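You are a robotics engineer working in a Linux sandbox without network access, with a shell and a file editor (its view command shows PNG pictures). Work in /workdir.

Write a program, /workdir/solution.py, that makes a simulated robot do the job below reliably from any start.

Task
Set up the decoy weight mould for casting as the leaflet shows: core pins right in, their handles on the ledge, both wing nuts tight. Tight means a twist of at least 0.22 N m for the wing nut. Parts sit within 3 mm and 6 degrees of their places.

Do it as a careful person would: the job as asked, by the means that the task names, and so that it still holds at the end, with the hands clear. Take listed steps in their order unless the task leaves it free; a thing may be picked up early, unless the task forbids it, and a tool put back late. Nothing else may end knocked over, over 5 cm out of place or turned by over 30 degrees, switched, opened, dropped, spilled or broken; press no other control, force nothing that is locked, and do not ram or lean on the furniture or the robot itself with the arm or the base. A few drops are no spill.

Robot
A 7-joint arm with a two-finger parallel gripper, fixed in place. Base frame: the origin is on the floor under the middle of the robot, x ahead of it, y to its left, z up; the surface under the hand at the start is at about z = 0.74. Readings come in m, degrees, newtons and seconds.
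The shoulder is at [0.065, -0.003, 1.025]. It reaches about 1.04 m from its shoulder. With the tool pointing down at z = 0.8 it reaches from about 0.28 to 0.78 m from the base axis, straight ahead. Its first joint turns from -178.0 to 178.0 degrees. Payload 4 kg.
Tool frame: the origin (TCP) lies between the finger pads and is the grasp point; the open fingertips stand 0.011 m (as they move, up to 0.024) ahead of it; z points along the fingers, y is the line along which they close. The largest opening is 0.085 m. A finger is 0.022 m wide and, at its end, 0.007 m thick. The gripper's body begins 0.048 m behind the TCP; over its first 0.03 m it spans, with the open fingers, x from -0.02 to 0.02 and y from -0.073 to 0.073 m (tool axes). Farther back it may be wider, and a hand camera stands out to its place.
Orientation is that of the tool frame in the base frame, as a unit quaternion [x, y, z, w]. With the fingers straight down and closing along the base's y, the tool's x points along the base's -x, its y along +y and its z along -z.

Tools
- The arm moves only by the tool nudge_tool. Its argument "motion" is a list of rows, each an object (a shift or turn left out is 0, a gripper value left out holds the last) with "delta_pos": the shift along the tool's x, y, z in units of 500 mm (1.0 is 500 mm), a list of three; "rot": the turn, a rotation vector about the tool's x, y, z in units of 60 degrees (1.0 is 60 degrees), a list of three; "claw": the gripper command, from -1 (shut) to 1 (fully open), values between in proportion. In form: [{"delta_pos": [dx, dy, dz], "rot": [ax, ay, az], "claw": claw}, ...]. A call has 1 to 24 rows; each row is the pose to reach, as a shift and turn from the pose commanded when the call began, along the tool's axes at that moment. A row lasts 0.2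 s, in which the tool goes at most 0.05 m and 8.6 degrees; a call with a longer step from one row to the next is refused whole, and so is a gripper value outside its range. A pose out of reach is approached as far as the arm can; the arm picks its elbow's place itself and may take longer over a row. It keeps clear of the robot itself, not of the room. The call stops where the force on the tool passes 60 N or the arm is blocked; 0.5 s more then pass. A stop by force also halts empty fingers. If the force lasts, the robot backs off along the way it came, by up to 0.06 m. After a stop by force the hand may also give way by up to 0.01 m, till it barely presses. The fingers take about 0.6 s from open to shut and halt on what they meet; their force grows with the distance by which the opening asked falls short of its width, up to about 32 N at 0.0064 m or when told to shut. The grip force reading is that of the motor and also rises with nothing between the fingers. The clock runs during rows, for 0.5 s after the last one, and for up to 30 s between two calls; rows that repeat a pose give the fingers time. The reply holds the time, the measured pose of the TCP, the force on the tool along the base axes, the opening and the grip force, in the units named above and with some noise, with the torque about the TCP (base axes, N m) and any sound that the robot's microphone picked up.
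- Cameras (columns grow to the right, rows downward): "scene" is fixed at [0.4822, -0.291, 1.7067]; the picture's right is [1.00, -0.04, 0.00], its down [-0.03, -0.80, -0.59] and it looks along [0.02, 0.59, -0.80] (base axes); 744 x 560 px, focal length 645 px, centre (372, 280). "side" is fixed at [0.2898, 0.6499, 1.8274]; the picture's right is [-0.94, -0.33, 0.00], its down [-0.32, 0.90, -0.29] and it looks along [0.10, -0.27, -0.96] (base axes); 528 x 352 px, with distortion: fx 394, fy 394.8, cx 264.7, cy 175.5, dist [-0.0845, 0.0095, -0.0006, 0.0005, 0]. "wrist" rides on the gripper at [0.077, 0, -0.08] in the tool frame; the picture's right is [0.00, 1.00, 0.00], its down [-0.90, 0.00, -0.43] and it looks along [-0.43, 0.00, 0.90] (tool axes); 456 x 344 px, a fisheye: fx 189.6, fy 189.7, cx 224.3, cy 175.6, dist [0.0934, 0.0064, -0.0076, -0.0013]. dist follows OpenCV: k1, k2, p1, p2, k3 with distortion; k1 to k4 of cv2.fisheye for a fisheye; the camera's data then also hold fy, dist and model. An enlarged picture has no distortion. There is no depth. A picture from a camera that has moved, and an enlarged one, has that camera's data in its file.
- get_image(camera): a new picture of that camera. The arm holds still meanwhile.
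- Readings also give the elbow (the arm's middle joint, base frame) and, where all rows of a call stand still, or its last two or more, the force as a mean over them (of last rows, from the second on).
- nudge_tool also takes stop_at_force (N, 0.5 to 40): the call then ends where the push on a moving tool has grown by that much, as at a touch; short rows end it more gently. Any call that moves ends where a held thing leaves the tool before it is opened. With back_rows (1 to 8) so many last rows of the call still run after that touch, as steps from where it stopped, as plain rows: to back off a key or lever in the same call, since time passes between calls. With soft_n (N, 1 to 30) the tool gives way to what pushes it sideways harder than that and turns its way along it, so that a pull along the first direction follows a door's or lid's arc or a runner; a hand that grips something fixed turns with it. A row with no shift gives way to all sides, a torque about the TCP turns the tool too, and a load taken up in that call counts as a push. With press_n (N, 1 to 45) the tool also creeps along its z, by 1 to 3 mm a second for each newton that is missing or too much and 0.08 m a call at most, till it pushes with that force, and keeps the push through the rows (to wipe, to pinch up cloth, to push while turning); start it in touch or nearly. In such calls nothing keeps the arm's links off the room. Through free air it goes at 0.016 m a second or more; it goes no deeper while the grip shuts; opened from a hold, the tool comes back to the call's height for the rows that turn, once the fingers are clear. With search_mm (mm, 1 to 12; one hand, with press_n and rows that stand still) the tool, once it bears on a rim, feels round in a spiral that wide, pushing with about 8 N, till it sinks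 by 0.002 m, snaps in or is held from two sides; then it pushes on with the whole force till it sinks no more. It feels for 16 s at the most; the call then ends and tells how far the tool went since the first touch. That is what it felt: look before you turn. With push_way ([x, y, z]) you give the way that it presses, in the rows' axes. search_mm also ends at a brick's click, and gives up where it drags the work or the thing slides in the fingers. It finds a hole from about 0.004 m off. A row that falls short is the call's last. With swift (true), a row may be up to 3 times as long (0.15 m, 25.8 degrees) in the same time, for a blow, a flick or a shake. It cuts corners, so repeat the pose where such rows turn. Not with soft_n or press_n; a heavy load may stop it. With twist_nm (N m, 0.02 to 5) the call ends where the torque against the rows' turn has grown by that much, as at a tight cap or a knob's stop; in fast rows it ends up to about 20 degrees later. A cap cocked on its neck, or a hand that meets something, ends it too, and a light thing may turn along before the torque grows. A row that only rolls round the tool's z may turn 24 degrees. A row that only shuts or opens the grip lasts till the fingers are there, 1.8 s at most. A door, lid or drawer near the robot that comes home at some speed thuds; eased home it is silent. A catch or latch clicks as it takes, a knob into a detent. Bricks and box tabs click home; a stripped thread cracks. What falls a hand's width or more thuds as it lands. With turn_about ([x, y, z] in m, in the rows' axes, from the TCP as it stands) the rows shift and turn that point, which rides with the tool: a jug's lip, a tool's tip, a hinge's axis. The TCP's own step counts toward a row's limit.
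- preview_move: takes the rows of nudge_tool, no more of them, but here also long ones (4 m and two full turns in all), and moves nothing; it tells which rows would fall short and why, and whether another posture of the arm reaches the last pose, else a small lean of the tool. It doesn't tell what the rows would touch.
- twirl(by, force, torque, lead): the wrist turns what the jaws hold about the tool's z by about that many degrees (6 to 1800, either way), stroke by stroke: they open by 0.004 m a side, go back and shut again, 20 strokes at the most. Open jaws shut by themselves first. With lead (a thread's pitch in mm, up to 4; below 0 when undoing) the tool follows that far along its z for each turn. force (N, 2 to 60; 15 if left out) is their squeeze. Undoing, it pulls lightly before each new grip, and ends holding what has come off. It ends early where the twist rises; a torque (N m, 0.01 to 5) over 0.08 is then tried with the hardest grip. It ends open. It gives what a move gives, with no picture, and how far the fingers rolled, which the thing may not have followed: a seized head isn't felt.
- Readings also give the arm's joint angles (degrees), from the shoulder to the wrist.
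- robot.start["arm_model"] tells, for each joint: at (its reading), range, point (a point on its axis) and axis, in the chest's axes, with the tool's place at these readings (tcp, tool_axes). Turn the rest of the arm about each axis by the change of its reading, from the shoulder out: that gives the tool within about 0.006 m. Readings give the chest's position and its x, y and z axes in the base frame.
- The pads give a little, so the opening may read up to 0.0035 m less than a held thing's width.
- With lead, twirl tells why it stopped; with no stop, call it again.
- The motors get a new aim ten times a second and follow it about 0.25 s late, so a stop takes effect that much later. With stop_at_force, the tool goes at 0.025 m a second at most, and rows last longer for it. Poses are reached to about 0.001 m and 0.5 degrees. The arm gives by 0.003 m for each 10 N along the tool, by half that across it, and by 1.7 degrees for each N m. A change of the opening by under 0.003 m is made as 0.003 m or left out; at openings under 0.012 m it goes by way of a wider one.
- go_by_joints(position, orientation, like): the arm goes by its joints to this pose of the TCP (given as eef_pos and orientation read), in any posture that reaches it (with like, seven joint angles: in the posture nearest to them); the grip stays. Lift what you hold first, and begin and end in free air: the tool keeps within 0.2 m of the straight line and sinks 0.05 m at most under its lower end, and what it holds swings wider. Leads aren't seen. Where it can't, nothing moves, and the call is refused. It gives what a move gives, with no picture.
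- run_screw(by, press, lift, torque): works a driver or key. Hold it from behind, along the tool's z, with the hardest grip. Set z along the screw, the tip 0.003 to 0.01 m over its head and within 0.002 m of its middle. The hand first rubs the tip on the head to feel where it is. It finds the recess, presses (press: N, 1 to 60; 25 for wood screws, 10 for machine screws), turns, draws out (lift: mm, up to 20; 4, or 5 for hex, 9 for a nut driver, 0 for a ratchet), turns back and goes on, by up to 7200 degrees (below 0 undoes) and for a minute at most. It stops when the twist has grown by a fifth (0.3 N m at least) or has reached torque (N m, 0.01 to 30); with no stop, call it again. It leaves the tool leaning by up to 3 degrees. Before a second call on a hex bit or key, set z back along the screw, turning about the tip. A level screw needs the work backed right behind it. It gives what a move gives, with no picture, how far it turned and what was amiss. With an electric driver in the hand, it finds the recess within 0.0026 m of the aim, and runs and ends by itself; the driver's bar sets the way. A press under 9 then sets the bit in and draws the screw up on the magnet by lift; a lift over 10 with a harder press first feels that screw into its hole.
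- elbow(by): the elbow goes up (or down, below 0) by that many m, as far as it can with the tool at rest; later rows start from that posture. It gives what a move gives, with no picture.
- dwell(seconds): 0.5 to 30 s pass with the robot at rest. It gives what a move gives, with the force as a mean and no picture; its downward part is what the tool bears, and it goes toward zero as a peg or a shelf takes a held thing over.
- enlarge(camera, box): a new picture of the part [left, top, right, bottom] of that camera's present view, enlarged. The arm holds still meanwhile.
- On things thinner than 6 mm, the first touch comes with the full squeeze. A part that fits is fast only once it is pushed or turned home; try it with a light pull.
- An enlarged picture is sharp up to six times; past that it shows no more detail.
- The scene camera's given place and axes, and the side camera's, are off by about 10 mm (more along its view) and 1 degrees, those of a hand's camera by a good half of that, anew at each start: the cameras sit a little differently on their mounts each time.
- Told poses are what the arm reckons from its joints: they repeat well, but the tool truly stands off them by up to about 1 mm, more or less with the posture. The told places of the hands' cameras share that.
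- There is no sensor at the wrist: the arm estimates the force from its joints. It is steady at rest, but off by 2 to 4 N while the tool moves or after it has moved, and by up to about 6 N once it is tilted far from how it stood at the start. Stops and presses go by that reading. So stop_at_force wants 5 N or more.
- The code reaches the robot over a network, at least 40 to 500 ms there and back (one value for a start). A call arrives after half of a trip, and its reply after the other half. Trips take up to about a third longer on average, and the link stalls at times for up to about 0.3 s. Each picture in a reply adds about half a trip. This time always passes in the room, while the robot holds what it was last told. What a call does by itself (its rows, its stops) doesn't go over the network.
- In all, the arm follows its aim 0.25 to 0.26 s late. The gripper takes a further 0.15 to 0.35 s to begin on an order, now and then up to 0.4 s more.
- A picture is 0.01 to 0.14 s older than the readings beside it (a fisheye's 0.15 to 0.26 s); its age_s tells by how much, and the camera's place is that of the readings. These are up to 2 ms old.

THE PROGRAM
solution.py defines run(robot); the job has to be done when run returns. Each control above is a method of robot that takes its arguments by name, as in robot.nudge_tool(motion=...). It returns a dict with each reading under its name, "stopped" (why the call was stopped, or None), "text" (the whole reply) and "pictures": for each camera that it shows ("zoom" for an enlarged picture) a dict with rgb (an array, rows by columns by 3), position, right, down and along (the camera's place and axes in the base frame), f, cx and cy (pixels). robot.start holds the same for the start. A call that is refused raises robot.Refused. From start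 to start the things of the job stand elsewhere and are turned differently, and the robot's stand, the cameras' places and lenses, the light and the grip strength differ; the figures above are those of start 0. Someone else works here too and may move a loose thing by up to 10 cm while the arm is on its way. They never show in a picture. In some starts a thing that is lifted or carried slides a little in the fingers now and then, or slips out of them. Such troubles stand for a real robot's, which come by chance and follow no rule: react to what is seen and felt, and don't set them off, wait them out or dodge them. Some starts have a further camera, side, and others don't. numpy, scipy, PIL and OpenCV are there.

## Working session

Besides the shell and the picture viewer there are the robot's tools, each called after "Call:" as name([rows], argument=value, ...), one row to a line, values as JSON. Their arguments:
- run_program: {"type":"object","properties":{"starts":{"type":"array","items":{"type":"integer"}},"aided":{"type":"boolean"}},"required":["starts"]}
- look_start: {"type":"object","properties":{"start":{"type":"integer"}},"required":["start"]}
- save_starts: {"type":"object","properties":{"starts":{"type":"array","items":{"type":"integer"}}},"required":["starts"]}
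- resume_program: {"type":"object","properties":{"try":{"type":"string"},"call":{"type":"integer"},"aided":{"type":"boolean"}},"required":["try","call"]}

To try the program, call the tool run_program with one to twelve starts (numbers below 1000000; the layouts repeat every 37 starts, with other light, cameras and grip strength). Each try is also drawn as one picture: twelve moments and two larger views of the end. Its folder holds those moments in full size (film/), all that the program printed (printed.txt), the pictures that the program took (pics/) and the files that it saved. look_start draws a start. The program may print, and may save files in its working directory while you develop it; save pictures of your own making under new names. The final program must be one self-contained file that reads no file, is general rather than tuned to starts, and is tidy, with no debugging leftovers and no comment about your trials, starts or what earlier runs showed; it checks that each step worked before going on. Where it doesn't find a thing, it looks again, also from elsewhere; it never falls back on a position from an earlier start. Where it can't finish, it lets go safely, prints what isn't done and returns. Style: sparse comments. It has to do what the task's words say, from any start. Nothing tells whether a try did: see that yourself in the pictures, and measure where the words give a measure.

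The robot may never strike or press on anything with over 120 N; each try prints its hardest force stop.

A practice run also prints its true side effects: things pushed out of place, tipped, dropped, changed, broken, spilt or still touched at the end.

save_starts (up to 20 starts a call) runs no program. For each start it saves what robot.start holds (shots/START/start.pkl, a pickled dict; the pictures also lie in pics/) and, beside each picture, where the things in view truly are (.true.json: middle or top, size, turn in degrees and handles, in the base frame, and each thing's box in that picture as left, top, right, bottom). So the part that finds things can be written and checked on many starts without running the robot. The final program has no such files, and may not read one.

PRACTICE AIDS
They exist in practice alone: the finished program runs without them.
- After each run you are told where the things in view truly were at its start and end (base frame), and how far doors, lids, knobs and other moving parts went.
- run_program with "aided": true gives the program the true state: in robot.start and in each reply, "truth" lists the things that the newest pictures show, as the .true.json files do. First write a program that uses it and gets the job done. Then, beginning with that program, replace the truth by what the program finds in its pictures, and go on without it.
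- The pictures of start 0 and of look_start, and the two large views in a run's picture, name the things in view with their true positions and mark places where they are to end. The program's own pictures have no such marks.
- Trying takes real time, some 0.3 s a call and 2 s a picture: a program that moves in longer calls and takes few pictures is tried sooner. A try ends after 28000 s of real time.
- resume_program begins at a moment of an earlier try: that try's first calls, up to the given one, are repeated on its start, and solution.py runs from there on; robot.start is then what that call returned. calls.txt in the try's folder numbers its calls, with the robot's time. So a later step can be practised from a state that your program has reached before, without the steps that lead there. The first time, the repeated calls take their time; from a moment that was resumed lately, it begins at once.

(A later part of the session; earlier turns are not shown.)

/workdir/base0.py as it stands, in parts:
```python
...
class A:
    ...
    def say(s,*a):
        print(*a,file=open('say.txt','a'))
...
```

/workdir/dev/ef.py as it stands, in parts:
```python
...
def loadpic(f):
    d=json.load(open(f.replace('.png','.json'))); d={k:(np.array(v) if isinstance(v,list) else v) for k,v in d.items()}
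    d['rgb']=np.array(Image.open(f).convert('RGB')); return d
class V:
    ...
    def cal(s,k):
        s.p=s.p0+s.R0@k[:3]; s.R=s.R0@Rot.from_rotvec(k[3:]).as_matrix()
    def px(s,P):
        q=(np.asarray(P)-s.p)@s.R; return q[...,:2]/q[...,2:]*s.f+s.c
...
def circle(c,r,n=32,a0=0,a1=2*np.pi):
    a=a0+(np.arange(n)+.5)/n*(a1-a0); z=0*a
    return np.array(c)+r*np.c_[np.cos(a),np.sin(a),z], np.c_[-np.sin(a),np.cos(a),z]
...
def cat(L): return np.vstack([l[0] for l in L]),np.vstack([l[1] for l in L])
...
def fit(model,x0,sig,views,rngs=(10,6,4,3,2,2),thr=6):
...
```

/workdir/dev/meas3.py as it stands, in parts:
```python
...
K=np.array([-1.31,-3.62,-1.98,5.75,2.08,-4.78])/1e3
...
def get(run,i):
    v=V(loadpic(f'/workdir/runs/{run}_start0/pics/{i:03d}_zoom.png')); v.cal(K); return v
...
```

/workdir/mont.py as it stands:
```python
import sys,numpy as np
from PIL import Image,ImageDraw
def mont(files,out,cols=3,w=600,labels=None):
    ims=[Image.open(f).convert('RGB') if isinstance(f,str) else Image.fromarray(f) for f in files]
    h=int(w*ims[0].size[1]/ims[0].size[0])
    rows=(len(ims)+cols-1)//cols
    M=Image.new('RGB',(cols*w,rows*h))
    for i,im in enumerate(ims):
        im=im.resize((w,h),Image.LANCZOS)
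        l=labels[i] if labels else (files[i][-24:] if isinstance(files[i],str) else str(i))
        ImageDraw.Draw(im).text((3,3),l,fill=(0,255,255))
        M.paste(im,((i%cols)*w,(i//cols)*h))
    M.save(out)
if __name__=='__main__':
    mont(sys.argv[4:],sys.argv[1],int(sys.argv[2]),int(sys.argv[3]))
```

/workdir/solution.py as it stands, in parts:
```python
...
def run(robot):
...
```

View /workdir/m1.png

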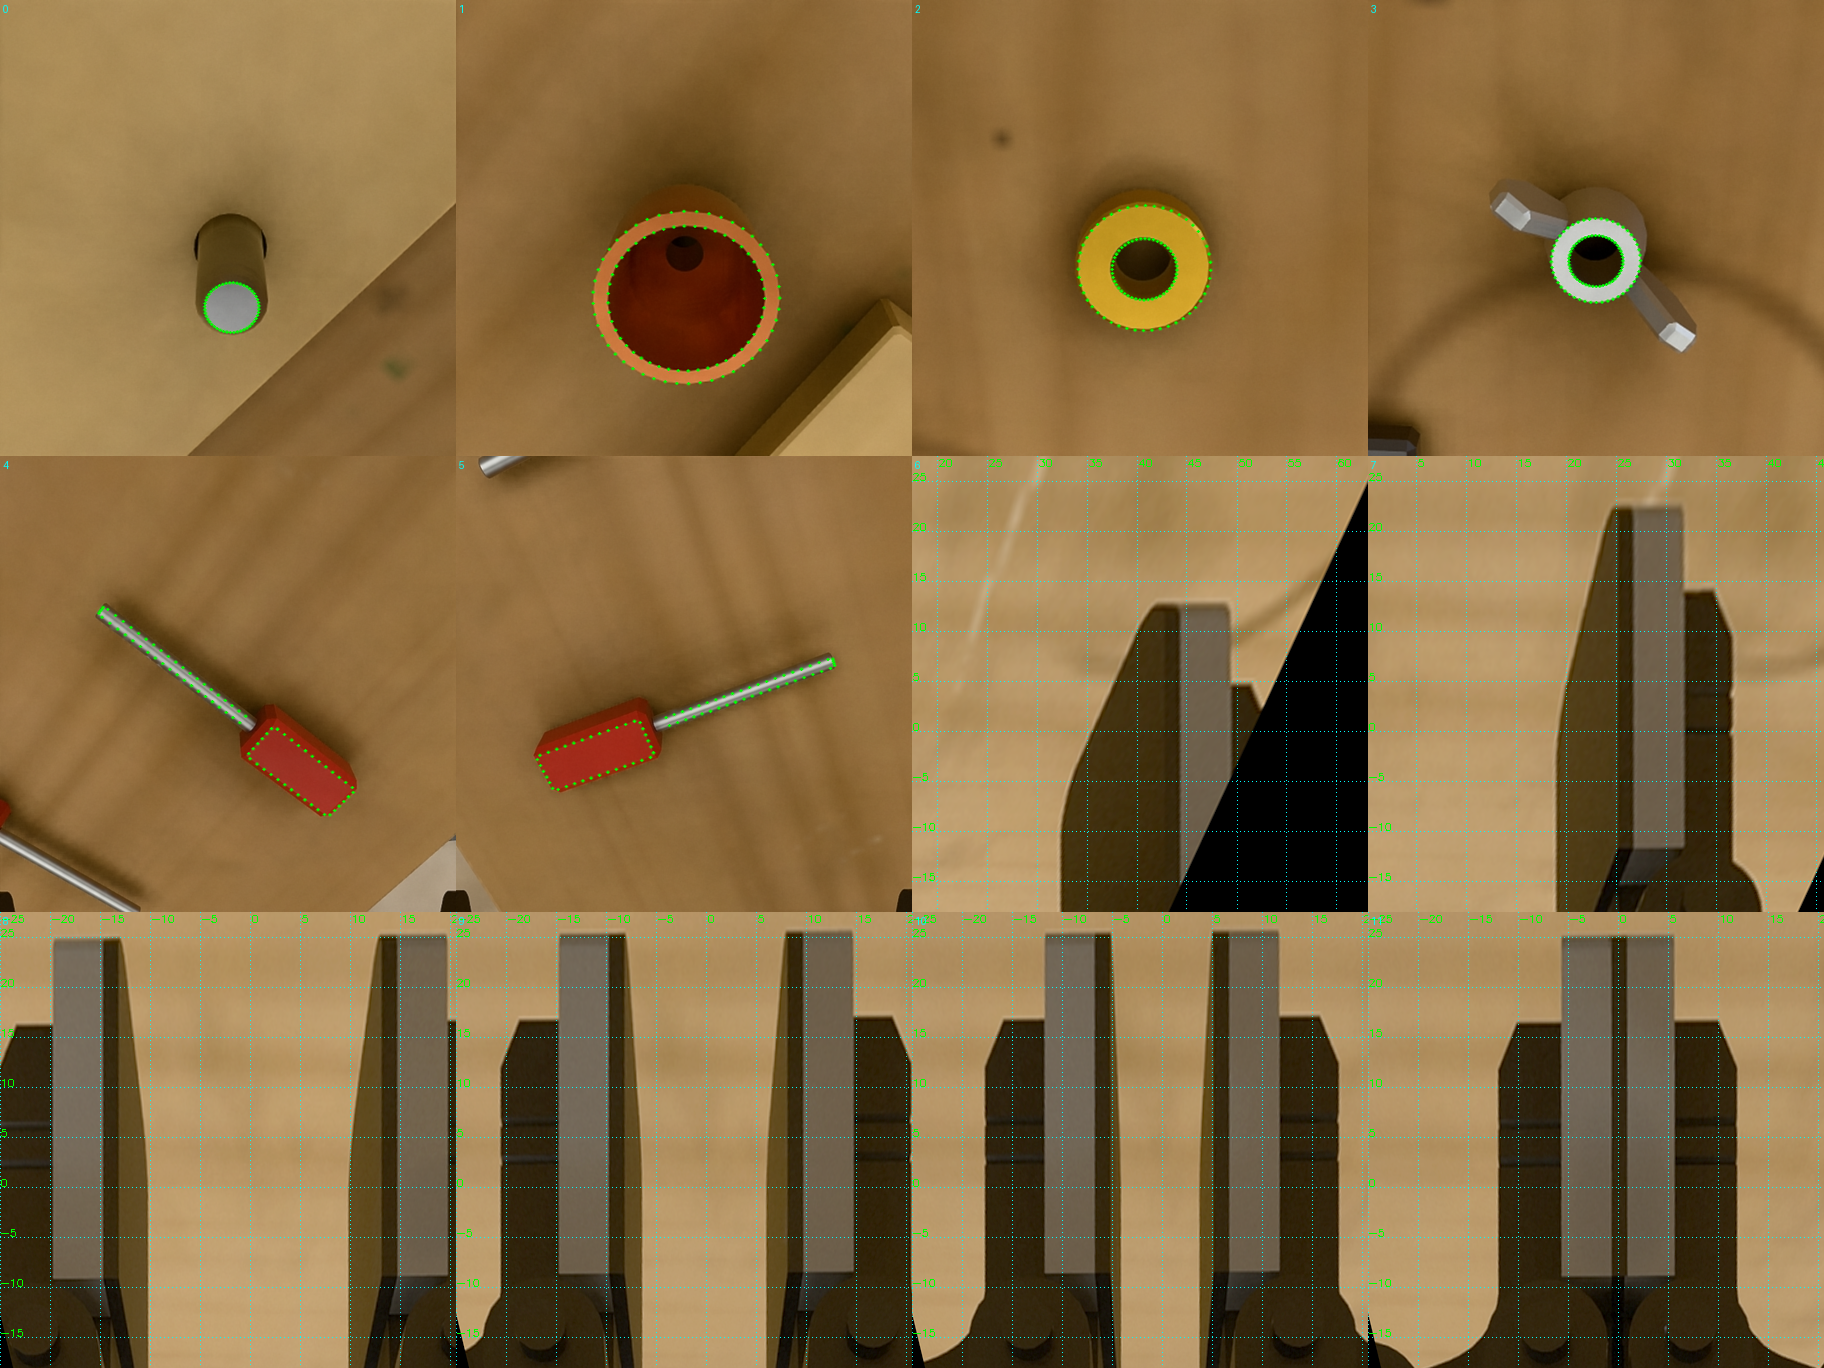

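```bash
cd /workdir
python3 - <<'E'
import json,numpy as np
for i in range(20):
    t=json.load(open(f'shots/{i}/pics/000_scene.true.json'))['things']
    s=''
    for x in t:
        c=np.array(x['centre']); r=np.hypot(c[0]-.06,c[1]); az=np.degrees(np.arctan2(c[1],c[0]-.06))
        if x['name']=='mould top': s=f"top r={r:.3f} rel={(x['yaw']-az+90)%180-90:.0f} "+s
        elif r>.7 or r<.3: s+=f" {x['name']} {r:.3f}"
    print(i,s)
E
python3 - <<'E'
import sys,pickle; sys.path[:0]=['/workdir/dev','/workdir']
from ef import *
import mont
ims=[]
for i in range(20):
    s=pickle.load(open(f'/workdir/shots/{i}/start.pkl','rb')); v=V(s['pictures']['scene'])
    x,y=np.meshgrid(np.arange(-.05,1.15,.003),np.arange(.9,-.7,-.003)); uv=v.px(np.dstack([x,y,0*x+.745])).astype(np.float32)
    im=cv2.remap(v.rgb,uv[...,0],uv[...,1],cv2.INTER_LINEAR); cv2.circle(im,(37,300),240,(0,255,255)); ims.append(im)
mont.mont(ims,'/workdir/m1.png',7,270)
E
```

```text
0 top r=0.794 rel=-82  pouring cup 0.801 pouring cup 0.759 brass collar 0.719
1 top r=0.764 rel=-67  pouring cup 0.806 brass collar 0.809
2 top r=0.760 rel=46  pouring cup 0.286
3 top r=0.803 rel=43  pouring cup 0.775
4 top r=0.825 rel=30  pouring cup 0.720 wing nut 0.723
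5 top r=0.664 rel=-31  pouring cup 0.707
6 top r=0.571 rel=29  brass collar 0.760 brass collar 0.743
7 top r=0.764 rel=-85  pouring cup 0.729 pouring cup 0.707
8 top r=0.905 rel=86  pouring cup 0.712 brass collar 0.707 brass collar 0.760 wing nut 0.704
9 top r=0.911 rel=7  pouring cup 0.777 brass collar 0.830
10 top r=0.712 rel=19 
11 top r=0.790 rel=41 
12 top r=0.789 rel=19  pouring cup 0.769 pouring cup 0.725 pouring cup 0.789 brass collar 0.797
13 top r=0.898 rel=-61  pouring cup 0.747
14 top r=0.797 rel=-73  pouring cup 0.782 brass collar 0.722
15 top r=0.830 rel=86  wing nut 0.727
16 top r=0.533 rel=-46  guide pin 0.732 pouring cup 0.714 pouring cup 0.724 brass collar 0.749
17 top r=0.741 rel=-60  pouring cup 0.706 pouring cup 0.714
18 top r=0.720 rel=-61  core pin 0.256
19 top r=0.839 rel=28  brass collar 0.712
```

View /workdir/m1.png

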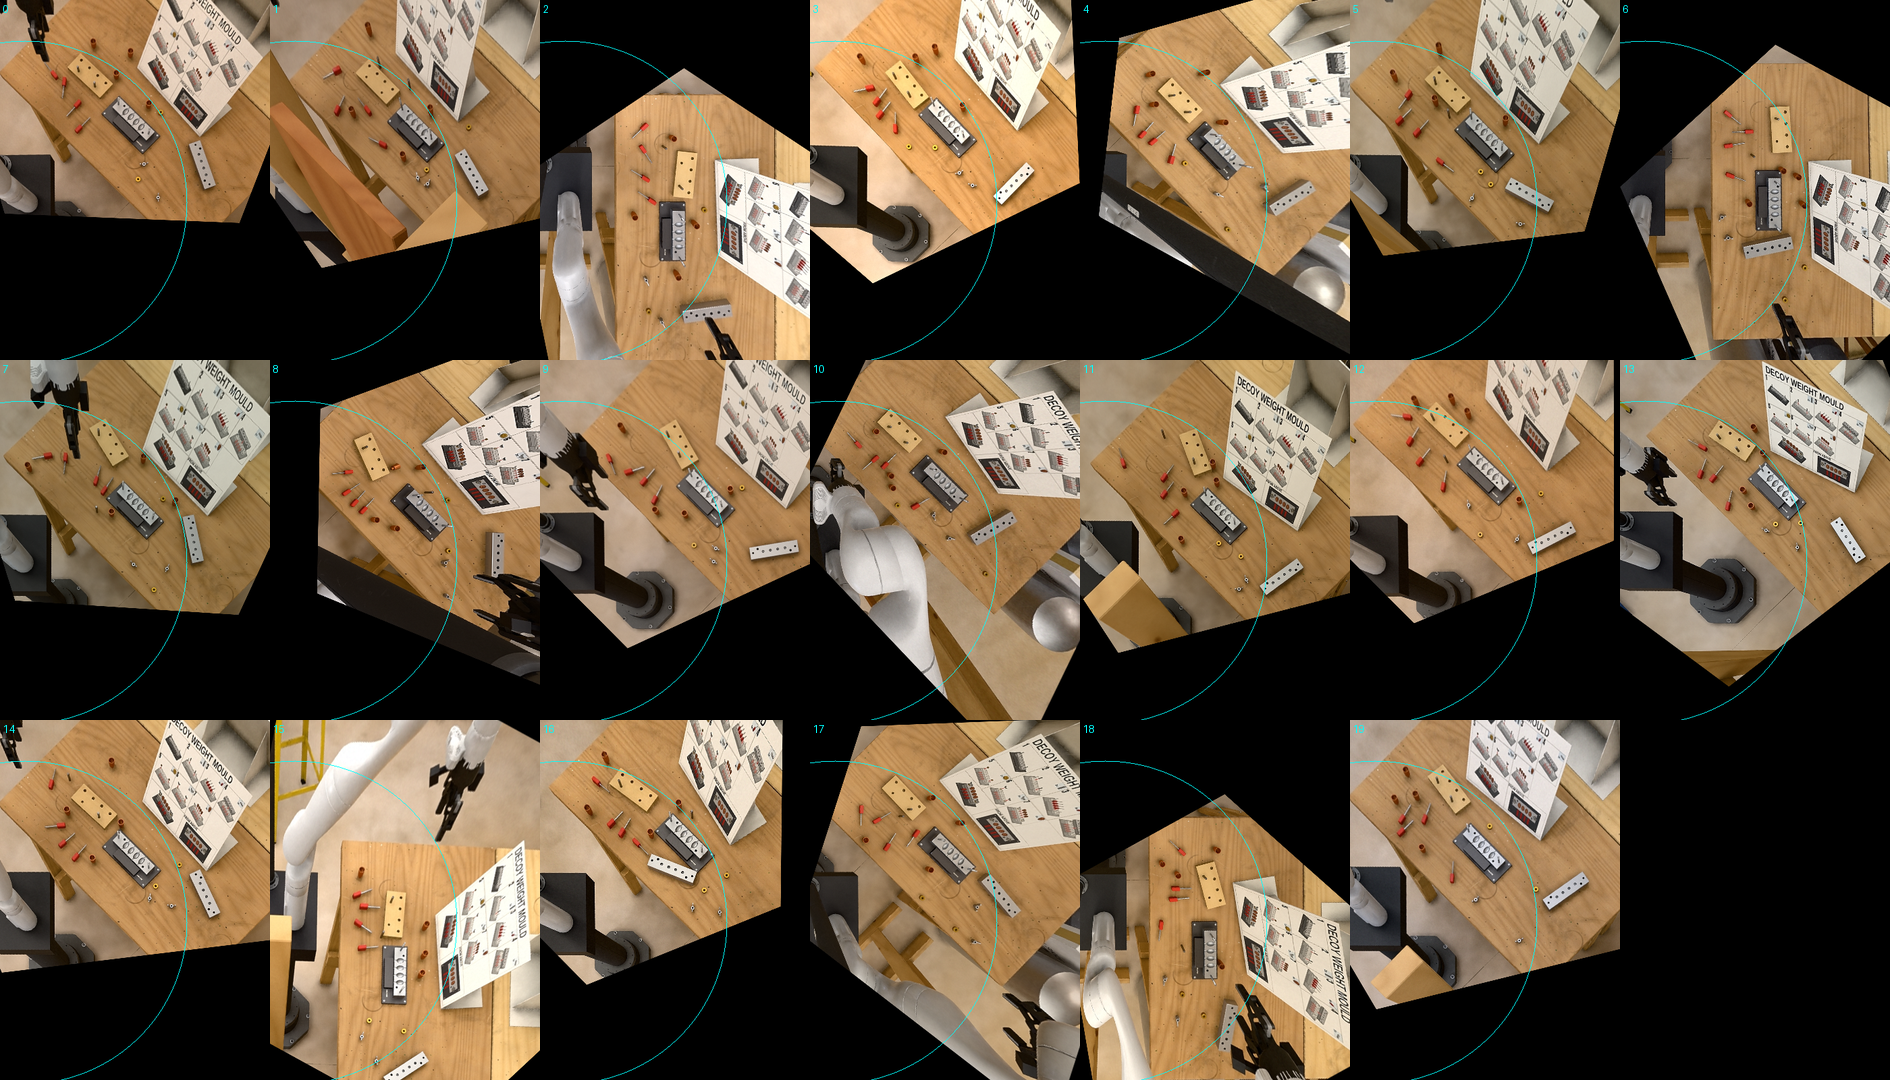

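```bash
cd /workdir; python3 - <<'E'
import sys,pickle; sys.path[:0]=['/workdir/dev','/workdir']
from ef import *
from scipy.optimize import least_squares
for i in range(20):
    s=pickle.load(open(f'/workdir/shots/{i}/start.pkl','rb')); w=s['pictures']['wrist']; R=Rot.from_quat(s['orientation']).as_matrix()
    sc=s['pictures']['scene']
    print(i,np.round(R.T@(w['position']-s['eef_pos']),4),np.round(R.T@w['along'],3),w['f'],w['cx'],w['cy'],w['rgb'].shape[:2],w.get('model'),sc['rgb'].shape[:2],sc.get('model'),np.round(s['arm_model']['point'][1],3),s['chest position'],np.round(s['joint angles'])[[2,6]])
print(s['arm_model']['range'])
# leaflet corners, start 0
v=V(loadpic('runs/001_start0/pics/001_zoom.png'))
uv=np.array([(107,314),(446,559),(640,264),(229,31)])
def res(x):
    a=np.array([np.cos(x[2]),np.sin(x[2]),0]); b=np.array([-np.sin(x[2])*np.sin(x[3]),np.cos(x[2])*np.sin(x[3]),np.cos(x[3])]); o=np.array([x[0],x[1],.742])
    return (v.px(np.array([o-a*x[4]/2,o+a*x[4]/2,o+a*x[4]/2+b*x[5],o-a*x[4]/2+b*x[5]]))-uv).ravel()
r=least_squares(res,[.7,.45,-.8,.5,.4,.3]); print(r.x,np.degrees(r.x[2:4]),r.fun.round(1))
E
```

```text
0 [ 0.0762 -0.0012 -0.0793] [-0.429 -0.001  0.904] 189.6 224.3 175.6 (344, 456) fisheye (560, 744) None [ 0.065 -0.003  0.   ] [0.0, 0.0, 1.0249] [ -3. 116.]
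1 [ 0.0783 -0.     -0.0795] [-0.429  0.001  0.903] 189.6 224.3 175.6 (344, 456) fisheye (560, 744) None [ 0.065 -0.002  0.   ] [0.0, -0.0, 1.0248] [ -1. 108.]
2 [ 0.0767  0.001  -0.0792] [-0.43  -0.     0.903] 189.6 224.3 175.6 (344, 456) fisheye (560, 744) None [ 0.062 -0.005  0.   ] [0.0001, 0.0001, 1.0248] [  52. -143.]
3 [ 0.0769 -0.0011 -0.079 ] [-0.431  0.001  0.902] 189.6 224.3 175.6 (344, 456) fisheye (560, 744) None [ 0.065 -0.001  0.   ] [0.0, 0.0001, 1.0247] [ -0. 102.]
4 [ 0.0767  0.0008 -0.0794] [-0.43  -0.001  0.903] 189.6 224.3 175.6 (344, 456) fisheye (560, 744) None [ 0.06  -0.005  0.   ] [-0.0, -0.0001, 1.0247] [-42. 146.]
5 [ 0.0766 -0.0011 -0.0796] [-0.429  0.001  0.903] 189.6 224.3 175.6 (344, 456) fisheye (560, 744) None [ 0.064 -0.003  0.   ] [-0.0001, 0.0, 1.0248] [  1. 127.]
6 [ 0.0776 -0.0006 -0.0793] [-0.431 -0.     0.902] 189.6 224.3 175.6 (344, 456) fisheye (560, 744) None [ 0.06  -0.005  0.   ] [0.0001, 0.0001, 1.0247] [  17. -162.]
7 [ 0.0758 -0.0002 -0.0793] [-0.432 -0.     0.902] 189.6 224.3 175.6 (344, 456) fisheye (560, 744) None [ 0.063 -0.005  0.   ] [0.0, 0.0, 1.0249] [-15. 136.]
8 [ 0.0776  0.0001 -0.0797] [-0.427 -0.001  0.904] 189.6 224.3 175.6 (344, 456) fisheye (560, 744) None [0.064 0.004 0.   ] [-0.0001, -0.0001, 1.0248] [ 80. 130.]
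9 [ 0.0764  0.001  -0.0793] [-0.432  0.002  0.902] 189.6 224.3 175.6 (344, 456) fisheye (560, 744) None [ 0.057 -0.004  0.   ] [0.0002, -0.0001, 1.0247] [-62. 153.]
10 [ 0.0757  0.0006 -0.0795] [-0.429  0.003  0.904] 189.6 224.3 175.6 (344, 456) fisheye (560, 744) None [0.065 0.    0.   ] [-0.0001, 0.0001, 1.0248] [-4. 80.]
11 [ 0.0766  0.0011 -0.0794] [-0.429 -0.     0.903] 189.6 224.3 175.6 (344, 456) fisheye (560, 744) None [ 0.065 -0.001  0.   ] [0.0001, -0.0, 1.0248] [  1. 102.]
12 [ 0.0768  0.0007 -0.0793] [-0.431 -0.     0.903] 189.6 224.3 175.6 (344, 456) fisheye (560, 744) None [ 0.065 -0.     0.   ] [-0.0001, -0.0, 1.0248] [-2. 92.]
13 [ 0.0762  0.0012 -0.0791] [-0.429  0.     0.903] 189.6 224.3 175.6 (344, 456) fisheye (560, 744) None [ 0.058 -0.005  0.   ] [-0.0001, -0.0001, 1.0248] [-48. 152.]
14 [ 0.0772  0.0009 -0.0795] [-0.429 -0.001  0.903] 189.6 224.3 175.6 (344, 456) fisheye (560, 744) None [ 0.065 -0.002  0.   ] [0.0, -0.0002, 1.0248] [ -5. 102.]
15 [ 0.077   0.0008 -0.0793] [-0.43  -0.     0.903] 189.6 224.3 175.6 (344, 456) fisheye (560, 744) None [ 0.057 -0.005  0.   ] [0.0, 0.0001, 1.0248] [-66. 147.]
16 [ 0.0779  0.0006 -0.0795] [-0.43  -0.001  0.903] 189.6 224.3 175.6 (344, 456) fisheye (560, 744) None [ 0.065 -0.002  0.   ] [-0.0003, 0.0001, 1.0248] [  0. 106.]
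17 [ 0.0759  0.     -0.0793] [-0.429 -0.001  0.903] 189.6 224.3 175.6 (344, 456) fisheye (560, 744) None [ 0.064 -0.003  0.   ] [-0.0001, -0.0001, 1.0249] [  97. -137.]
18 [ 0.0763  0.0007 -0.0795] [-0.431  0.     0.902] 189.6 224.3 175.6 (344, 456) fisheye (560, 744) None [0.064 0.003 0.   ] [-0.0001, 0.0001, 1.0248] [ 76. 130.]
19 [ 0.0761 -0.0005 -0.0791] [-0.43  -0.001  0.903] 189.6 224.3 175.6 (344, 456) fisheye (560, 744) None [ 0.065 -0.001  0.   ] [0.0, -0.0, 1.0247] [ 2. 98.]
[[-175.0, 175.0], [-126.0, 126.0], [-175.0, 175.0], [2.0, 145.0], [-175.0, 175.0], [-117.0, 117.0], [-175.0, 175.0]]
[ 0.70019924  0.45016796 -0.82596113  0.5224299   0.41435577  0.29832789] [-47.3240866   29.93302822] [ 0.  -0.4  0.2  0.5 -0.3 -0.4  0.1  0.3]
```

```bash
cd /workdir; python3 - <<'E'
import sys,pickle,re; sys.path[:0]=['/workdir/dev','/workdir']
from ef import *
Rc=Rot.from_matrix(np.array([[0,1,0],[-.9027,0,-.4304],[-.4304,0,.9027]]).T).as_matrix()
L=open('runs/004_start0/say.txt').read().replace('\n ',' ').split('\n'); last=None
num=lambda s:np.array([float(x) for x in re.findall(r'-?\d+\.?\d*(?:e-?\d+)?',s)])
for l in L:
    if l.startswith('move'):
        b=re.findall(r'\[[^\]]*\]',l); last=num(b[0])+num(b[1])/1e3; q=num(b[-1])
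    elif l.startswith('zoom') and last is not None:
        b=re.findall(r'\[[^\]]*\]',l); p,r,d,a=[num(x) for x in b[1:5]]
        R=np.array([r,d,a]).T@Rc.T; print(np.round(R.T@(p-last)*1e3,1),np.round((p-R@[.077,0,-.08]-last)*1e3,1),q[[0,2,6]]); last=None
E
```

```text
[ 76.4   1.  -78.9] [ 0.3 -1.1 -1.1] [50.5 27.1 26.2]
[ 77.8   0.5 -79.2] [ 0.2 -0.9 -0.8] [ 60.8  48.5 -51.5]
[ 77.3   1.4 -79.4] [ 0.4 -1.3 -0.6] [ 56.6  40.1 -14.6]
[ 75.7   0.4 -79.2] [ 0.4 -1.2 -0.8] [45.8 18.7 64.5]
[ 75.8  -0.2 -79.3] [ 0.7 -1.  -0.7] [ 39.7   7.2 104.3]
[ 76.4   1.4 -79.3] [ 0.5 -1.4 -0.7] [51.7 29.4 29.2]
[ 76.5   1.  -79. ] [ 0.4 -1.1 -1. ] [52.1 30.5 26.4]
[ 76.5   1.  -78.9] [ 0.4 -1.1 -1.1] [52.1 30.5 26.4]
[ 76.5   1.  -78.9] [ 0.4 -1.1 -1.1] [52.1 30.5 26.4]
[ 76.5   1.  -78.9] [ 0.4 -1.1 -1.1] [52.1 30.5 26.4]
[ 76.5   1.  -78.9] [ 0.4 -1.1 -1.1] [52.1 30.5 26.4]
[ 76.5   1.  -78.9] [ 0.4 -1.1 -1.1] [52.1 30.5 26.4]
[ 77.3   1.1 -79.5] [ 0.3 -1.1 -0.5] [ 80.3  40.8 -38.3]
[ 75.7  -0.5 -79.2] [ 0.2 -1.4 -0.8] [63.  11.5 68.7]
[ 77.5   1.1 -79.3] [ 0.4 -1.1 -0.7] [ 85.5  43.6 -28.5]
[ 75.8  -0.1 -79.3] [ 0.4 -1.1 -0.7] [59.3 11.3 71.5]
[ 78.    1.1 -79.5] [ 0.9 -1.1 -0.5] [ 66.9  38.2 -47.5]
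[ 75.7  -0.2 -78.8] [ 0.4 -1.3 -1.2] [58.4 18.2 68.2]
[ 78.    0.4 -79.4] [ 0.4 -1.  -0.7] [ 44.5  54.3 -24.5]
[ 76.1   0.8 -79.2] [ 0.4 -1.1 -0.8] [23.8 23.6 78.8]
[ 78.2   0.4 -79.1] [ 0.6 -1.1 -0.9] [ 46.6  51.1 -29.1]
[ 75.8   1.  -79.2] [ 0.7 -1.3 -0.8] [27.6 21.1 75.9]
```

```bash
cd /workdir
mkdir -p src; cat > build.py <<'E'
import sys,glob,re
mode=sys.argv[1] if len(sys.argv)>1 else 'dbg'
s='\n\n'.join(open(f).read().strip('\n')+'\n' for f in sorted(glob.glob('/workdir/src/*.py')))
if mode=='final':
    s=''.join(l for l in s.splitlines(True) if '#DBG' not in l)
else:
    s+='\n\n'+open('/workdir/dev/dbg.py').read()
    if mode=='exp': s+='\n\n'+open(sys.argv[2]).read()
open('/workdir/solution.py','w').write(s)
open('/workdir/dev/sol.py','w').write(s)
compile(s,'solution.py','exec')
E
cat > dev/dbg.py <<'E'
import pickle as _pk, time as _time
_T0 = _time.time()
_STATE = dict(n=0, calls=0, t=0, quiet=False)
def dbg(*a):
    if _STATE['quiet']: return
    f = lambda x: np.array2string(np.round(x, 4), separator=',', max_line_width=999).replace(' ', '') if isinstance(x, np.ndarray) else ('%.4g' % x if isinstance(x, float) else str(x))
    print('[c%d t%.0f r%.0f]' % (_STATE['calls'], _STATE['t'], _time.time() - _T0), *map(f, a), file=open('say.txt', 'a'))
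def dbg_view(v, tag='', **k):
    _STATE['n'] += 1
    v.n = _STATE['n']
    ok, jpg = cv2.imencode('.png', v.rgb)
    _pk.dump(dict(png=jpg, f=v.f, c=v.c, p0=v.p0, R0=v.R0, fix=v.fix, tag=tag, calls=_STATE['calls'], **k), open('v%03d.pkl' % v.n, 'wb'))
E
cat > src/a_head.py <<'E'
"""Sets up the decoy weight mould: guide pins, core pins, top, collars, wing nuts, pouring cups."""
import itertools

import cv2
import numpy as np
from scipy.optimize import least_squares
from scipy.spatial.transform import Rotation

EX, EY, EZ = np.eye(3)
DEG = np.pi / 180

# Robot, in m. Hand measures are in the tool frame.
SHOULDER = np.array([0.06, 0.0, 1.025])
UPPER_ARM, FOREARM, HAND = 0.4208, 0.3143, 0.3095
REACH = 0.730
OPEN = 0.085
CAM_AT = np.array([0.077, 0.0, -0.08])
CAM_AXES = Rotation.from_matrix([[0, -0.9027, -0.4304], [1, 0, 0], [0, -0.4304, 0.9027]]).as_matrix()
BENCH = 0.74

# Mould, from the middle of the lower half's face: x along it, y away from the ledge.
FACE = 0.026
PIN_HOLES = np.array([[-0.070, 0.014, 0], [0.070, -0.014, 0]])
STUDS = np.array([[-0.092, 0, 0], [0.092, 0, 0]])
STUD_TOP = 0.038
CAVITIES = np.array([[x, 0, 0] for x in (-0.048, -0.016, 0.016, 0.048)])
TOP_THICK = 0.022


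class Trouble(Exception):
    pass


def wrap(angle, period=2 * np.pi):
    return (angle + period / 2) % period - period / 2


def unit(v):
    return v / max(np.linalg.norm(v), 1e-12)


def turn(vector):
    return Rotation.from_rotvec(vector).as_matrix()


def rotvec(R):
    return Rotation.from_matrix(R).as_rotvec()


def heading(angle):
    return np.array([np.cos(angle), np.sin(angle), 0.0])


def bearing(v):
    return np.arctan2(v[1], v[0])


def apart(a, b):
    return np.hypot(a[0] - b[0], a[1] - b[1])


def swing(a, b):
    """The smallest rotation vector that takes direction a to direction b."""
    axis = np.cross(a, b)
    return unit(axis) * np.arctan2(np.linalg.norm(axis), np.dot(a, b))


class Pose:
    def __init__(self, p, R=None):
        self.p = np.array(p, float)
        self.R = np.eye(3) if R is None else R

    def __call__(self, points):
        return np.asarray(points) @ self.R.T + self.p

    def __mul__(self, other):
        return Pose(self(other.p), self.R @ other.R)

    def inv(self):
        return Pose(-self.p @ self.R, self.R.T)

    def local(self, points):
        return (np.asarray(points) - self.p) @ self.R

    def shifted(self, by):
        return Pose(self.p + by, self.R)

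    def nudged(self, x):
        return Pose(self.p + x[:3], turn(x[3:6]) @ self.R)


def flat(p, yaw=0.0):
    return Pose(p, turn(yaw * EZ))


def downward(yaw, lean=(0, 0, 0)):
    """Tool axes with the fingers down and the camera's side towards yaw, then leant."""
    return turn(np.array(lean, float)) @ turn(yaw * EZ) @ np.diag([1.0, -1.0, -1.0])
E
cat > src/b_view.py <<'E'
class View:
    """An undistorted picture; fix corrects the camera's told pose."""

    def __init__(self, picture, fix=None):
        self.rgb = np.ascontiguousarray(picture['rgb'][..., :3], np.uint8)
        self.f = picture['f']
        self.c = np.array([picture['cx'], picture['cy']]) - 0.5
        self.p0 = np.array(picture['position'], float)
        self.R0 = Rotation.from_matrix(np.array([picture[k] for k in ('right', 'down', 'along')]).T).as_matrix()
        self.tool = Pose(self.p0, self.R0) * Pose(CAM_AT, CAM_AXES).inv()
        self.edges = cv2.GaussianBlur(16 * np.sqrt(self.rgb.astype(np.float32) + 4), (0, 0), 0.8)
        self.correct(np.zeros(6) if fix is None else fix)

    def correct(self, fix):
        self.fix = fix
        self.cam = Pose(self.p0, self.R0) * Pose(fix[:3], turn(fix[3:6]))

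    def px(self, points):
        q = self.cam.local(points)
        return q[..., :2] / np.maximum(q[..., 2:], 1e-3) * self.f + self.c

    def ray(self, uv):
        return unit(self.cam.R @ np.append((np.asarray(uv) - self.c) / self.f, 1))

    def hit(self, uv, z):
        d = self.ray(uv)
        return self.cam.p + d * (z - self.cam.p[2]) / min(d[2], -0.05)

    def inside(self, uv, margin=0):
        return ((uv >= margin) & (uv <= np.array(self.rgb.shape[1::-1]) - 1 - margin)).all(-1)

    def sample(self, image, uv):
        uv = np.clip(uv, -9999, 9999).astype(np.float32)
        grid = uv if uv.ndim == 3 else uv[:, None]
        out = cv2.remap(image, grid, None, cv2.INTER_LINEAR, borderMode=cv2.BORDER_REPLICATE)
        return out if uv.ndim == 3 else out[:, 0]

    def seek(self, uv, normal, span):
        """Offset along each normal to the strongest nearby edge, and its strength."""
        t = np.arange(-span - 1, span + 1.01, 0.5)
        profile = self.sample(self.edges, uv[:, None] + t[None, :, None] * normal[:, None])
        slope = np.linalg.norm(profile[:, 2:] - profile[:, :-2], axis=2)
        t = t[1:-1]
        i = np.argmax((slope * np.exp(-0.5 * (t / span) ** 2))[:, 1:-1], 1) + 1
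        a, b, c = (slope[np.arange(len(i)), i + k] for k in (-1, 0, 1))
        offset = t[i] + 0.5 * np.clip(0.5 * (a - c) / np.minimum(a - 2 * b + c, -1e-6), -1, 1)
        return offset, b * (self.inside(uv, 2) & (b >= a) & (b >= c))


class Plan:
    """A view as seen from straight above, true for things at the middle's height."""

    def __init__(self, view, middle, half, step):
        n = int(half / step)
        self.step, self.corner = step, np.array(middle) - [n * step, n * step, 0]
        x, y = np.meshgrid(np.arange(2 * n + 1), np.arange(2 * n + 1))
        self.view, self.uv = view, view.px(self.point(x, y))
        self.seen = view.inside(self.uv)

    def point(self, column, row):
        return self.corner + self.step * np.stack([column, row, 0 * row], -1)

    def of(self, image):
        return self.view.sample(image, self.uv)


# An outline is an array of rows: a point on an edge, then the edge's direction.
def arc(centre, r, n=32, start=0.0, end=2 * np.pi, ry=None):
    a = start + (np.arange(n) + 0.5) / n * (end - start)
    ry = r if ry is None else ry
    return np.c_[centre + np.c_[r * np.cos(a), ry * np.sin(a), 0 * a], -r * np.sin(a), ry * np.cos(a), 0 * a]


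def segment(a, b, n=12):
    a, b = np.array(a, float), np.array(b, float)
    return np.c_[a + np.outer((np.arange(n) + 0.5) / n, b - a), np.tile(b - a, (n, 1))]


def placed(outline, pose):
    return np.c_[pose(outline[:, :3]), outline[:, 3:] @ pose.R.T]


def traced(view, outline):
    uv = view.px(outline[:, :3])
    along = view.px(outline[:, :3] + 1e-3 * outline[:, 3:]) - uv
    along /= np.linalg.norm(along, axis=1, keepdims=True) + 1e-12
    return uv, np.c_[along[:, 1], -along[:, 0]]


def fit_edges(views, outlines, sigma, spans=(8, 6, 4, 3, 2, 2), start=None):
    """Finds x so that outlines(x), one per view, lie on edges. Gives x and the share that does."""
    sigma = np.array(sigma, float)
    x = np.zeros(len(sigma)) if start is None else np.array(start, float)
    free = np.nonzero(sigma)[0]
    for span in spans:
        traces = [traced(v, o) for v, o in zip(views, outlines(x))]
        found = [v.seek(uv, normal, span) for v, (uv, normal) in zip(views, traces)]
        visible = np.concatenate([v.inside(uv, 2) for v, (uv, _) in zip(views, traces)])
        uv, normal = (np.vstack(a) for a in zip(*traces))
        offset, strength = (np.concatenate(a) for a in zip(*found))
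        J = np.zeros((len(uv), len(free)))
        for column, i in enumerate(free):
            moved = np.vstack([v.px(o[:, :3]) for v, o in zip(views, outlines(x + 1e-5 * np.eye(len(x))[i]))])
            J[:, column] = ((moved - uv) * normal).sum(1) * sigma[i] / 1e-5
        trust, rest = np.clip(strength / 4 - 0.75, 0, 1), offset
        for k in range(6):
            w = trust / (1 + (rest / max(0.5, 0.5 * span * 0.7 ** k)) ** 2) ** 2
            step = np.linalg.solve(J.T @ (J * w[:, None]) + np.eye(len(free)),
                                   J.T @ (w * offset) - x[free] / sigma[free])
            rest = offset - J @ step
        x[free] += step * sigma[free]
    outlines(x)
    return x, float((trust * (np.abs(rest) < 1.2)).sum() / max(visible.sum(), 0.3 * len(visible)))


def fit_pose(views, outline, pose, sigma, spans=(8, 6, 4, 3, 2, 2)):
    """outline(eye) gives a thing's edges, in its own frame, as seen from the point eye."""
    shapes = [outline(pose.local(v.cam.p)) for v in views]
    x, share = fit_edges(views, lambda x: [placed(s, pose.nudged(x)) for s in shapes], sigma, spans)
    return pose.nudged(x), share


def slide(view, outline, span):
    """The shift in pixels, up to span each way, that lays an outline best on edges."""
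    uv, normal = traced(view, outline)
    gx, gy = (cv2.Sobel(view.edges, -1, *d, scale=0.125) for d in ((1, 0), (0, 1)))
    votes = np.zeros((2 * span + 1, 2 * span + 1), np.float32)
    for centre, (nx, ny) in zip(uv[view.inside(uv)], normal[view.inside(uv)]):
        a, b = (cv2.getRectSubPix(g[..., 1].copy(), votes.shape, tuple(centre)) for g in (gx, gy))
        votes += np.minimum(np.abs(a * nx + b * ny), 8)
    return np.array(cv2.minMaxLoc(cv2.GaussianBlur(votes, (0, 0), 1.5))[3]) - span
E
cat > src/d_arm.py <<'E'
def fingertip(width):
    """How far the fingertips stand ahead of the TCP at this opening."""
    return np.sqrt(0.05715 ** 2 - (width / 2 - 0.0052) ** 2) - 0.0331


def wrist_of(pose):
    return pose.p - HAND * pose.R[:, 2]


def attitude(pose):
    """The tool's lean, and its roll from having the camera face away from the robot."""
    lean = swing(-EZ, pose.R[:, 2])
    return lean, wrap(bearing(turn(-lean) @ pose.R[:, 0]) - bearing(wrist_of(pose) - SHOULDER))


def reachable(pose, reach=REACH):
    out = wrist_of(pose) - SHOULDER
    d = np.linalg.norm(out)
    if not 0.255 < d < reach or np.hypot(*out[:2]) < 0.17:
        return False
    droop = np.arccos((d * d + FOREARM ** 2 - UPPER_ARM ** 2) / (2 * d * FOREARM))
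    forearm = turn(droop * unit(np.cross(EZ, out))) @ out / d
    return forearm @ pose.R[:, 2] > np.cos(112 * DEG)


class Arm:
    """Motion and pictures. Poses are in the frame in which the hand camera's place is told."""

    def __init__(self, robot):
        self.robot = robot
        self.lens = robot.start['pictures']['wrist']
        self.fix = np.zeros(6)
        self.bias, self.offsets = np.zeros(3), []
        self.read(robot.start)
        self.claw = 1.0 if self.width > 0.08 else -1.0
        self.note(View(self.lens))

    def read(self, reply):
        self.reply = reply
        self.pose = Pose(np.array(reply['eef_pos']) - self.bias, Rotation.from_quat(reply['orientation']).as_matrix())
        self.width = reply['gripper_width']
        self.force = np.array(reply.get('mean force', reply['wrist_force']))
        self.stopped = reply['stopped']
        _STATE['t'] = reply['t']  #DBG
        return reply

    def note(self, view):
        self.offsets.append(np.array(self.reply['eef_pos']) - view.tool.p)
        self.bias = np.median(self.offsets, 0)
        self.pose = view.tool

    def call(self, name, **arguments):
        _STATE['calls'] += 1  #DBG
        return getattr(self.robot, name)(**arguments)

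    def rows(self, poses, **options):
        """Runs through the poses; gives False if the arm was stopped."""
        origin = self.pose
        for first in range(0, len(poses), 24):
            steps = [origin.inv() * pose for pose in poses[first:first + 24]]
            motion = [{'delta_pos': (s.p / 0.5).tolist(), 'rot': (rotvec(s.R) / (60 * DEG)).tolist(),
                       'claw': self.claw} for s in steps]
            self.read(self.call('nudge_tool', motion=motion, **options))
            origin = poses[first + len(steps) - 1]
            dbg('rows', len(steps), options or '', 'to', origin.p, 'err', np.round((self.pose.p - origin.p) * 1e3, 1), np.round(rotvec(self.pose.R @ origin.R.T) / DEG, 1), 'F', self.force, 'T', np.array(self.reply['ft_torque']), 'w', self.width, 'q', np.round(self.reply['joint angles']).astype(int)[[2, 3, 5, 6]], self.stopped or '', [l for l in self.reply['text'].split('\n') if not l.startswith(('t:', 'eef', 'orient', 'wrist_f', 'ft_', 'grip', 'joint', 'elbow', 'chest', 'mean', 'stopped'))] or '')  #DBG
            if self.stopped:
                return False
        return True

    def line(self, goal, step=0.04, rest=0, **options):
        start, spin = self.pose, rotvec(goal.R @ self.pose.R.T)
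        n = int(max(np.linalg.norm(goal.p - start.p) / step, np.linalg.norm(spin) / (8 * DEG))) + 1
        poses = [start.nudged(np.r_[goal.p - start.p, spin] * (i + 1) / n) for i in range(n)]
        return self.rows(poses + [goal] * rest, **options)

    def set_claw(self, width):
        self.claw = float(np.clip(2 * width / OPEN - 1, -1, 1))

    def grip(self, width):
        self.set_claw(width)
        self.rows([self.pose] * 3)

    def picture(self, camera, box):
        box = [int(round(float(b))) for b in box]
        return self.call('enlarge', camera=camera, box=box)['pictures']['zoom']

    def look(self, point, half):
        """An enlarged hand-camera view of about half (m) to each side of the point."""
        q = (self.pose * Pose(CAM_AT, CAM_AXES) * Pose(self.fix[:3], turn(self.fix[3:]))).local(point)
        angle = np.arctan2(np.hypot(*q[:2]), q[2])
        radius = angle * (1 + sum(k * angle ** (2 * i + 2) for i, k in enumerate(self.lens['dist'])))
        centre = np.array([self.lens['cx'], self.lens['cy']]) + self.lens['f'] * radius * unit(q[:2])
        size = np.array(self.lens['rgb'].shape[1::-1])
        side = np.clip(self.lens['f'] * np.arctan2(half, np.linalg.norm(q)), 34, 150)
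        centre = np.clip(centre, side, size - side)
        view = View(self.picture('wrist', np.r_[centre - side, centre + side]), self.fix)
        self.note(view)
        dbg_view(view, point=np.array(point), half=half, width=self.width)  #DBG
        return view
E
python3 - <<'E'
import numpy as np
for w in (0,.0104,.0163,.0264,.0504,.0851): print(w, np.sqrt(0.05715 ** 2 - (w / 2 - 0.0052) ** 2) - 0.0331)
E
cat > dev/meas5.py <<'E'
import sys; sys.path[:0]=['/workdir/dev','/workdir']
from meas3 import *
Rc=Rot.from_matrix(np.array([[0,1,0],[-.9027,0,-.4304],[-.4304,0,.9027]]).T).as_matrix()
K2=K.copy(); K2[:3]+=Rc.T@np.array([0,0,-.0050]); print(K2)
ims=[]
for i,w in ((40,.0851),(42,.0504),(45,.0264),(47,.0163),(50,.0104),(52,0)):
    v=get('004',i); v.R0=Rc; v.p0=np.array([.077,0,-.08]); v.cal(K2)
    tip=np.sqrt(0.05715 ** 2 - (w / 2 - 0.0052) ** 2) - 0.0331
    out=[]
    for s in(-1,1):
        def model(x,views):
            return [cat([line([.011,s*x[0],x[2]-.001],[.011,s*x[0],x[3]+.001],20),line([.011,s*x[1],x[2]-.001],[.011,s*x[1],x[3]+.001],20),line([.011,s*(x[0]+.0005),x[2]],[.011,s*(x[1]-.0005),x[2]],6),line([.011,s*(x[0]+.0005),x[3]],[.011,s*(x[1]-.0005),x[3]],6)])]
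        x,r,_=fit(model,[w/2+.0013,w/2+.0063,tip-.0036,tip-.0377],[.001]*4,[v],(5,4,3,2,2),thr=3)
        out.append(np.round((x-[w/2,w/2,tip,tip])*1e3,2))
    print(w,*out)
E
python3 dev/meas5.py
```

```text
0 0.02381293789640454
0.0104 0.024050000000000002
0.0163 0.023973811857979137
0.0264 0.02348729981188359
0.0504 0.020436179355646962
0.0851 0.010156213426512503
[-0.00131    -0.00146812 -0.00649325  0.00575     0.00208    -0.00478   ]
0.0851 [  1.43   6.44  -3.37 -37.7 ] [  1.75   6.85  -2.38 -37.7 ]
0.0504 [  1.44   6.49  -3.56 -37.54] [  1.49   6.61  -2.99 -37.11]
0.0264 [  1.54   6.57  -3.64 -37.61] [  1.47   6.55  -3.23 -37.33]
0.0163 [  1.61   6.64  -3.62 -37.61] [  1.51   6.58  -3.36 -37.42]
0.0104 [  1.56   6.6   -3.64 -37.63] [  1.46   6.52  -3.37 -37.47]
0 [  0.68   5.73  -3.69 -37.72] [  0.87   5.62  -3.63 -37.65]
```

```bash
cd /workdir; cat > dev/e1.py <<'E'
def run(robot):
    a=Arm(robot); sc=robot.start['pictures']['scene']; sv=View(sc)
    goal=Pose([.5,.1,.93],downward(0.2))
    t=time_=robot.start['t']
    a.read(a.call('go_by_joints',position=goal.p.tolist(),orientation=Rotation.from_matrix(goal.R).as_quat().tolist(),like=[13,30,0,90,0,60,0])); dbg(a.reply['text'])
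    def shot(P,h):
        uv=sv.px(P); v=View(a.picture('scene',np.clip(np.r_[uv-[h*1.33,h],uv+[h*1.33,h]],0,[744,560,744,560]))); dbg_view(v,tool=(a.pose.p,a.pose.R),width=a.width)
    for yaw,w in((0,.085),(0,.02),(1.57,.085),(1.57,.02)):
        a.set_claw(w); a.line(Pose([.5,.15,.82],downward(yaw)),rest=3); a.look(a.pose.p,.03); shot(a.pose.p+[0,0,.1],150)
    # small corrections
    a.line(Pose([.48,.15,.80],downward(0)),rest=1)
    for d in ([.0003,0,0],[.0003,0,0],[-.0003,0,0],[0,.0005,0],[0,-.0005,0],[0,0,.0005],[.001,0,0],[-.001,0,0]):
        a.look(a.pose.p,.03); p=a.pose.p.copy(); a.line(a.pose.shifted(np.array(d)),rest=1); a.look(a.pose.p,.03); dbg('asked',np.array(d)*1e3,'got',(a.pose.p-p)*1e3)
    for w in(.016,.06):
        a.set_claw(w); a.line(Pose([.48,.15,.775],downward(0)),rest=3); a.look(a.pose.p,.03)
        a.line(Pose([.48,.15,.75],downward(0)),step=.002,stop_at_force=6); dbg('touch',a.pose.p,a.pose.p[2]-fingertip(a.width),a.force,a.reply['text'])
        a.look(a.pose.p,.03); a.read(a.call('dwell',seconds=.5)); dbg(a.pose.p,a.force)
        a.rows([a.pose]); 
    a.line(Pose([.48,.15,.85],downward(0)))
    for r in(.70,.715,.725,.73,.735,.74):
        p=SHOULDER*[1,1,0]+r*heading(.1)+[0,0,.8]; a.line(Pose(p,downward(.1)),rest=2); dbg(r,np.linalg.norm(wrist_of(Pose(p,downward(.1)))-SHOULDER),np.linalg.norm(wrist_of(a.pose)-SHOULDER))
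E
python3 build.py exp dev/e1.py
```

```text
(no output)
```

Call:
run_program(starts=[0])

```text
start 0: the program ran to its end; ended at 80 s after 57 calls; force stops 0; side effects: none; picture: runs/005_start0/film.png
truly, at the start (base frame, m): guide pin middle [0.296, 0.581, 0.76], turned -44.0 degrees; guide pin middle [0.368, 0.511, 0.76], turned -44.0 degrees; core pin middle [0.169, 0.59, 0.748], turned 38.0 degrees; pouring cup middle [0.463, 0.556, 0.755], turned 3.0 degrees; core pin middle [0.227, 0.51, 0.748], turned 173.0 degrees; pouring cup middle [0.526, 0.652, 0.755], turned -75.0 degrees; core pin middle [0.271, 0.417, 0.748], turned 137.0 degrees; pouring cup middle [0.605, 0.422, 0.755], turned -33.0 degrees; core pin middle [0.312, 0.344, 0.748], turned -45.0 degrees; pouring cup middle [0.363, 0.696, 0.755], turned -158.0 degrees; mould top middle [0.839, 0.153, 0.751], turned 109.0 degrees; brass collar middle [0.66, 0.397, 0.744], turned -163.0 degrees; brass collar middle [0.557, 0.098, 0.744], turned -126.0 degrees; wing nut middle [0.583, 0.164, 0.75], turned -171.0 degrees; wing nut middle [0.645, 0.013, 0.75], turned 89.0 degrees; pin block middle [0.347, 0.562, 0.746], turned -44.0 degrees
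truly, at the end (base frame, m): guide pin middle [0.296, 0.581, 0.76], turned -44.0 degrees; guide pin middle [0.368, 0.511, 0.76], turned -44.0 degrees; core pin middle [0.169, 0.59, 0.748], turned 38.0 degrees; pouring cup middle [0.463, 0.556, 0.755], turned 3.0 degrees; core pin middle [0.227, 0.51, 0.748], turned 173.0 degrees; pouring cup middle [0.526, 0.652, 0.755], turned -75.0 degrees; core pin middle [0.271, 0.417, 0.748], turned 137.0 degrees; pouring cup middle [0.605, 0.422, 0.755], turned -33.0 degrees; core pin middle [0.312, 0.344, 0.748], turned -45.0 degrees; pouring cup middle [0.363, 0.696, 0.755], turned -158.0 degrees; mould top middle [0.839, 0.153, 0.751], turned 109.0 degrees; brass collar middle [0.66, 0.397, 0.744], turned -163.0 degrees; brass collar middle [0.557, 0.098, 0.744], turned -126.0 degrees; wing nut middle [0.583, 0.164, 0.75], turned -171.0 degrees; wing nut middle [0.645, 0.013, 0.75], turned 89.0 degrees; decoy weight mould leaflet middle [0.768, 0.507, 0.873], turned -49.0 degrees
```

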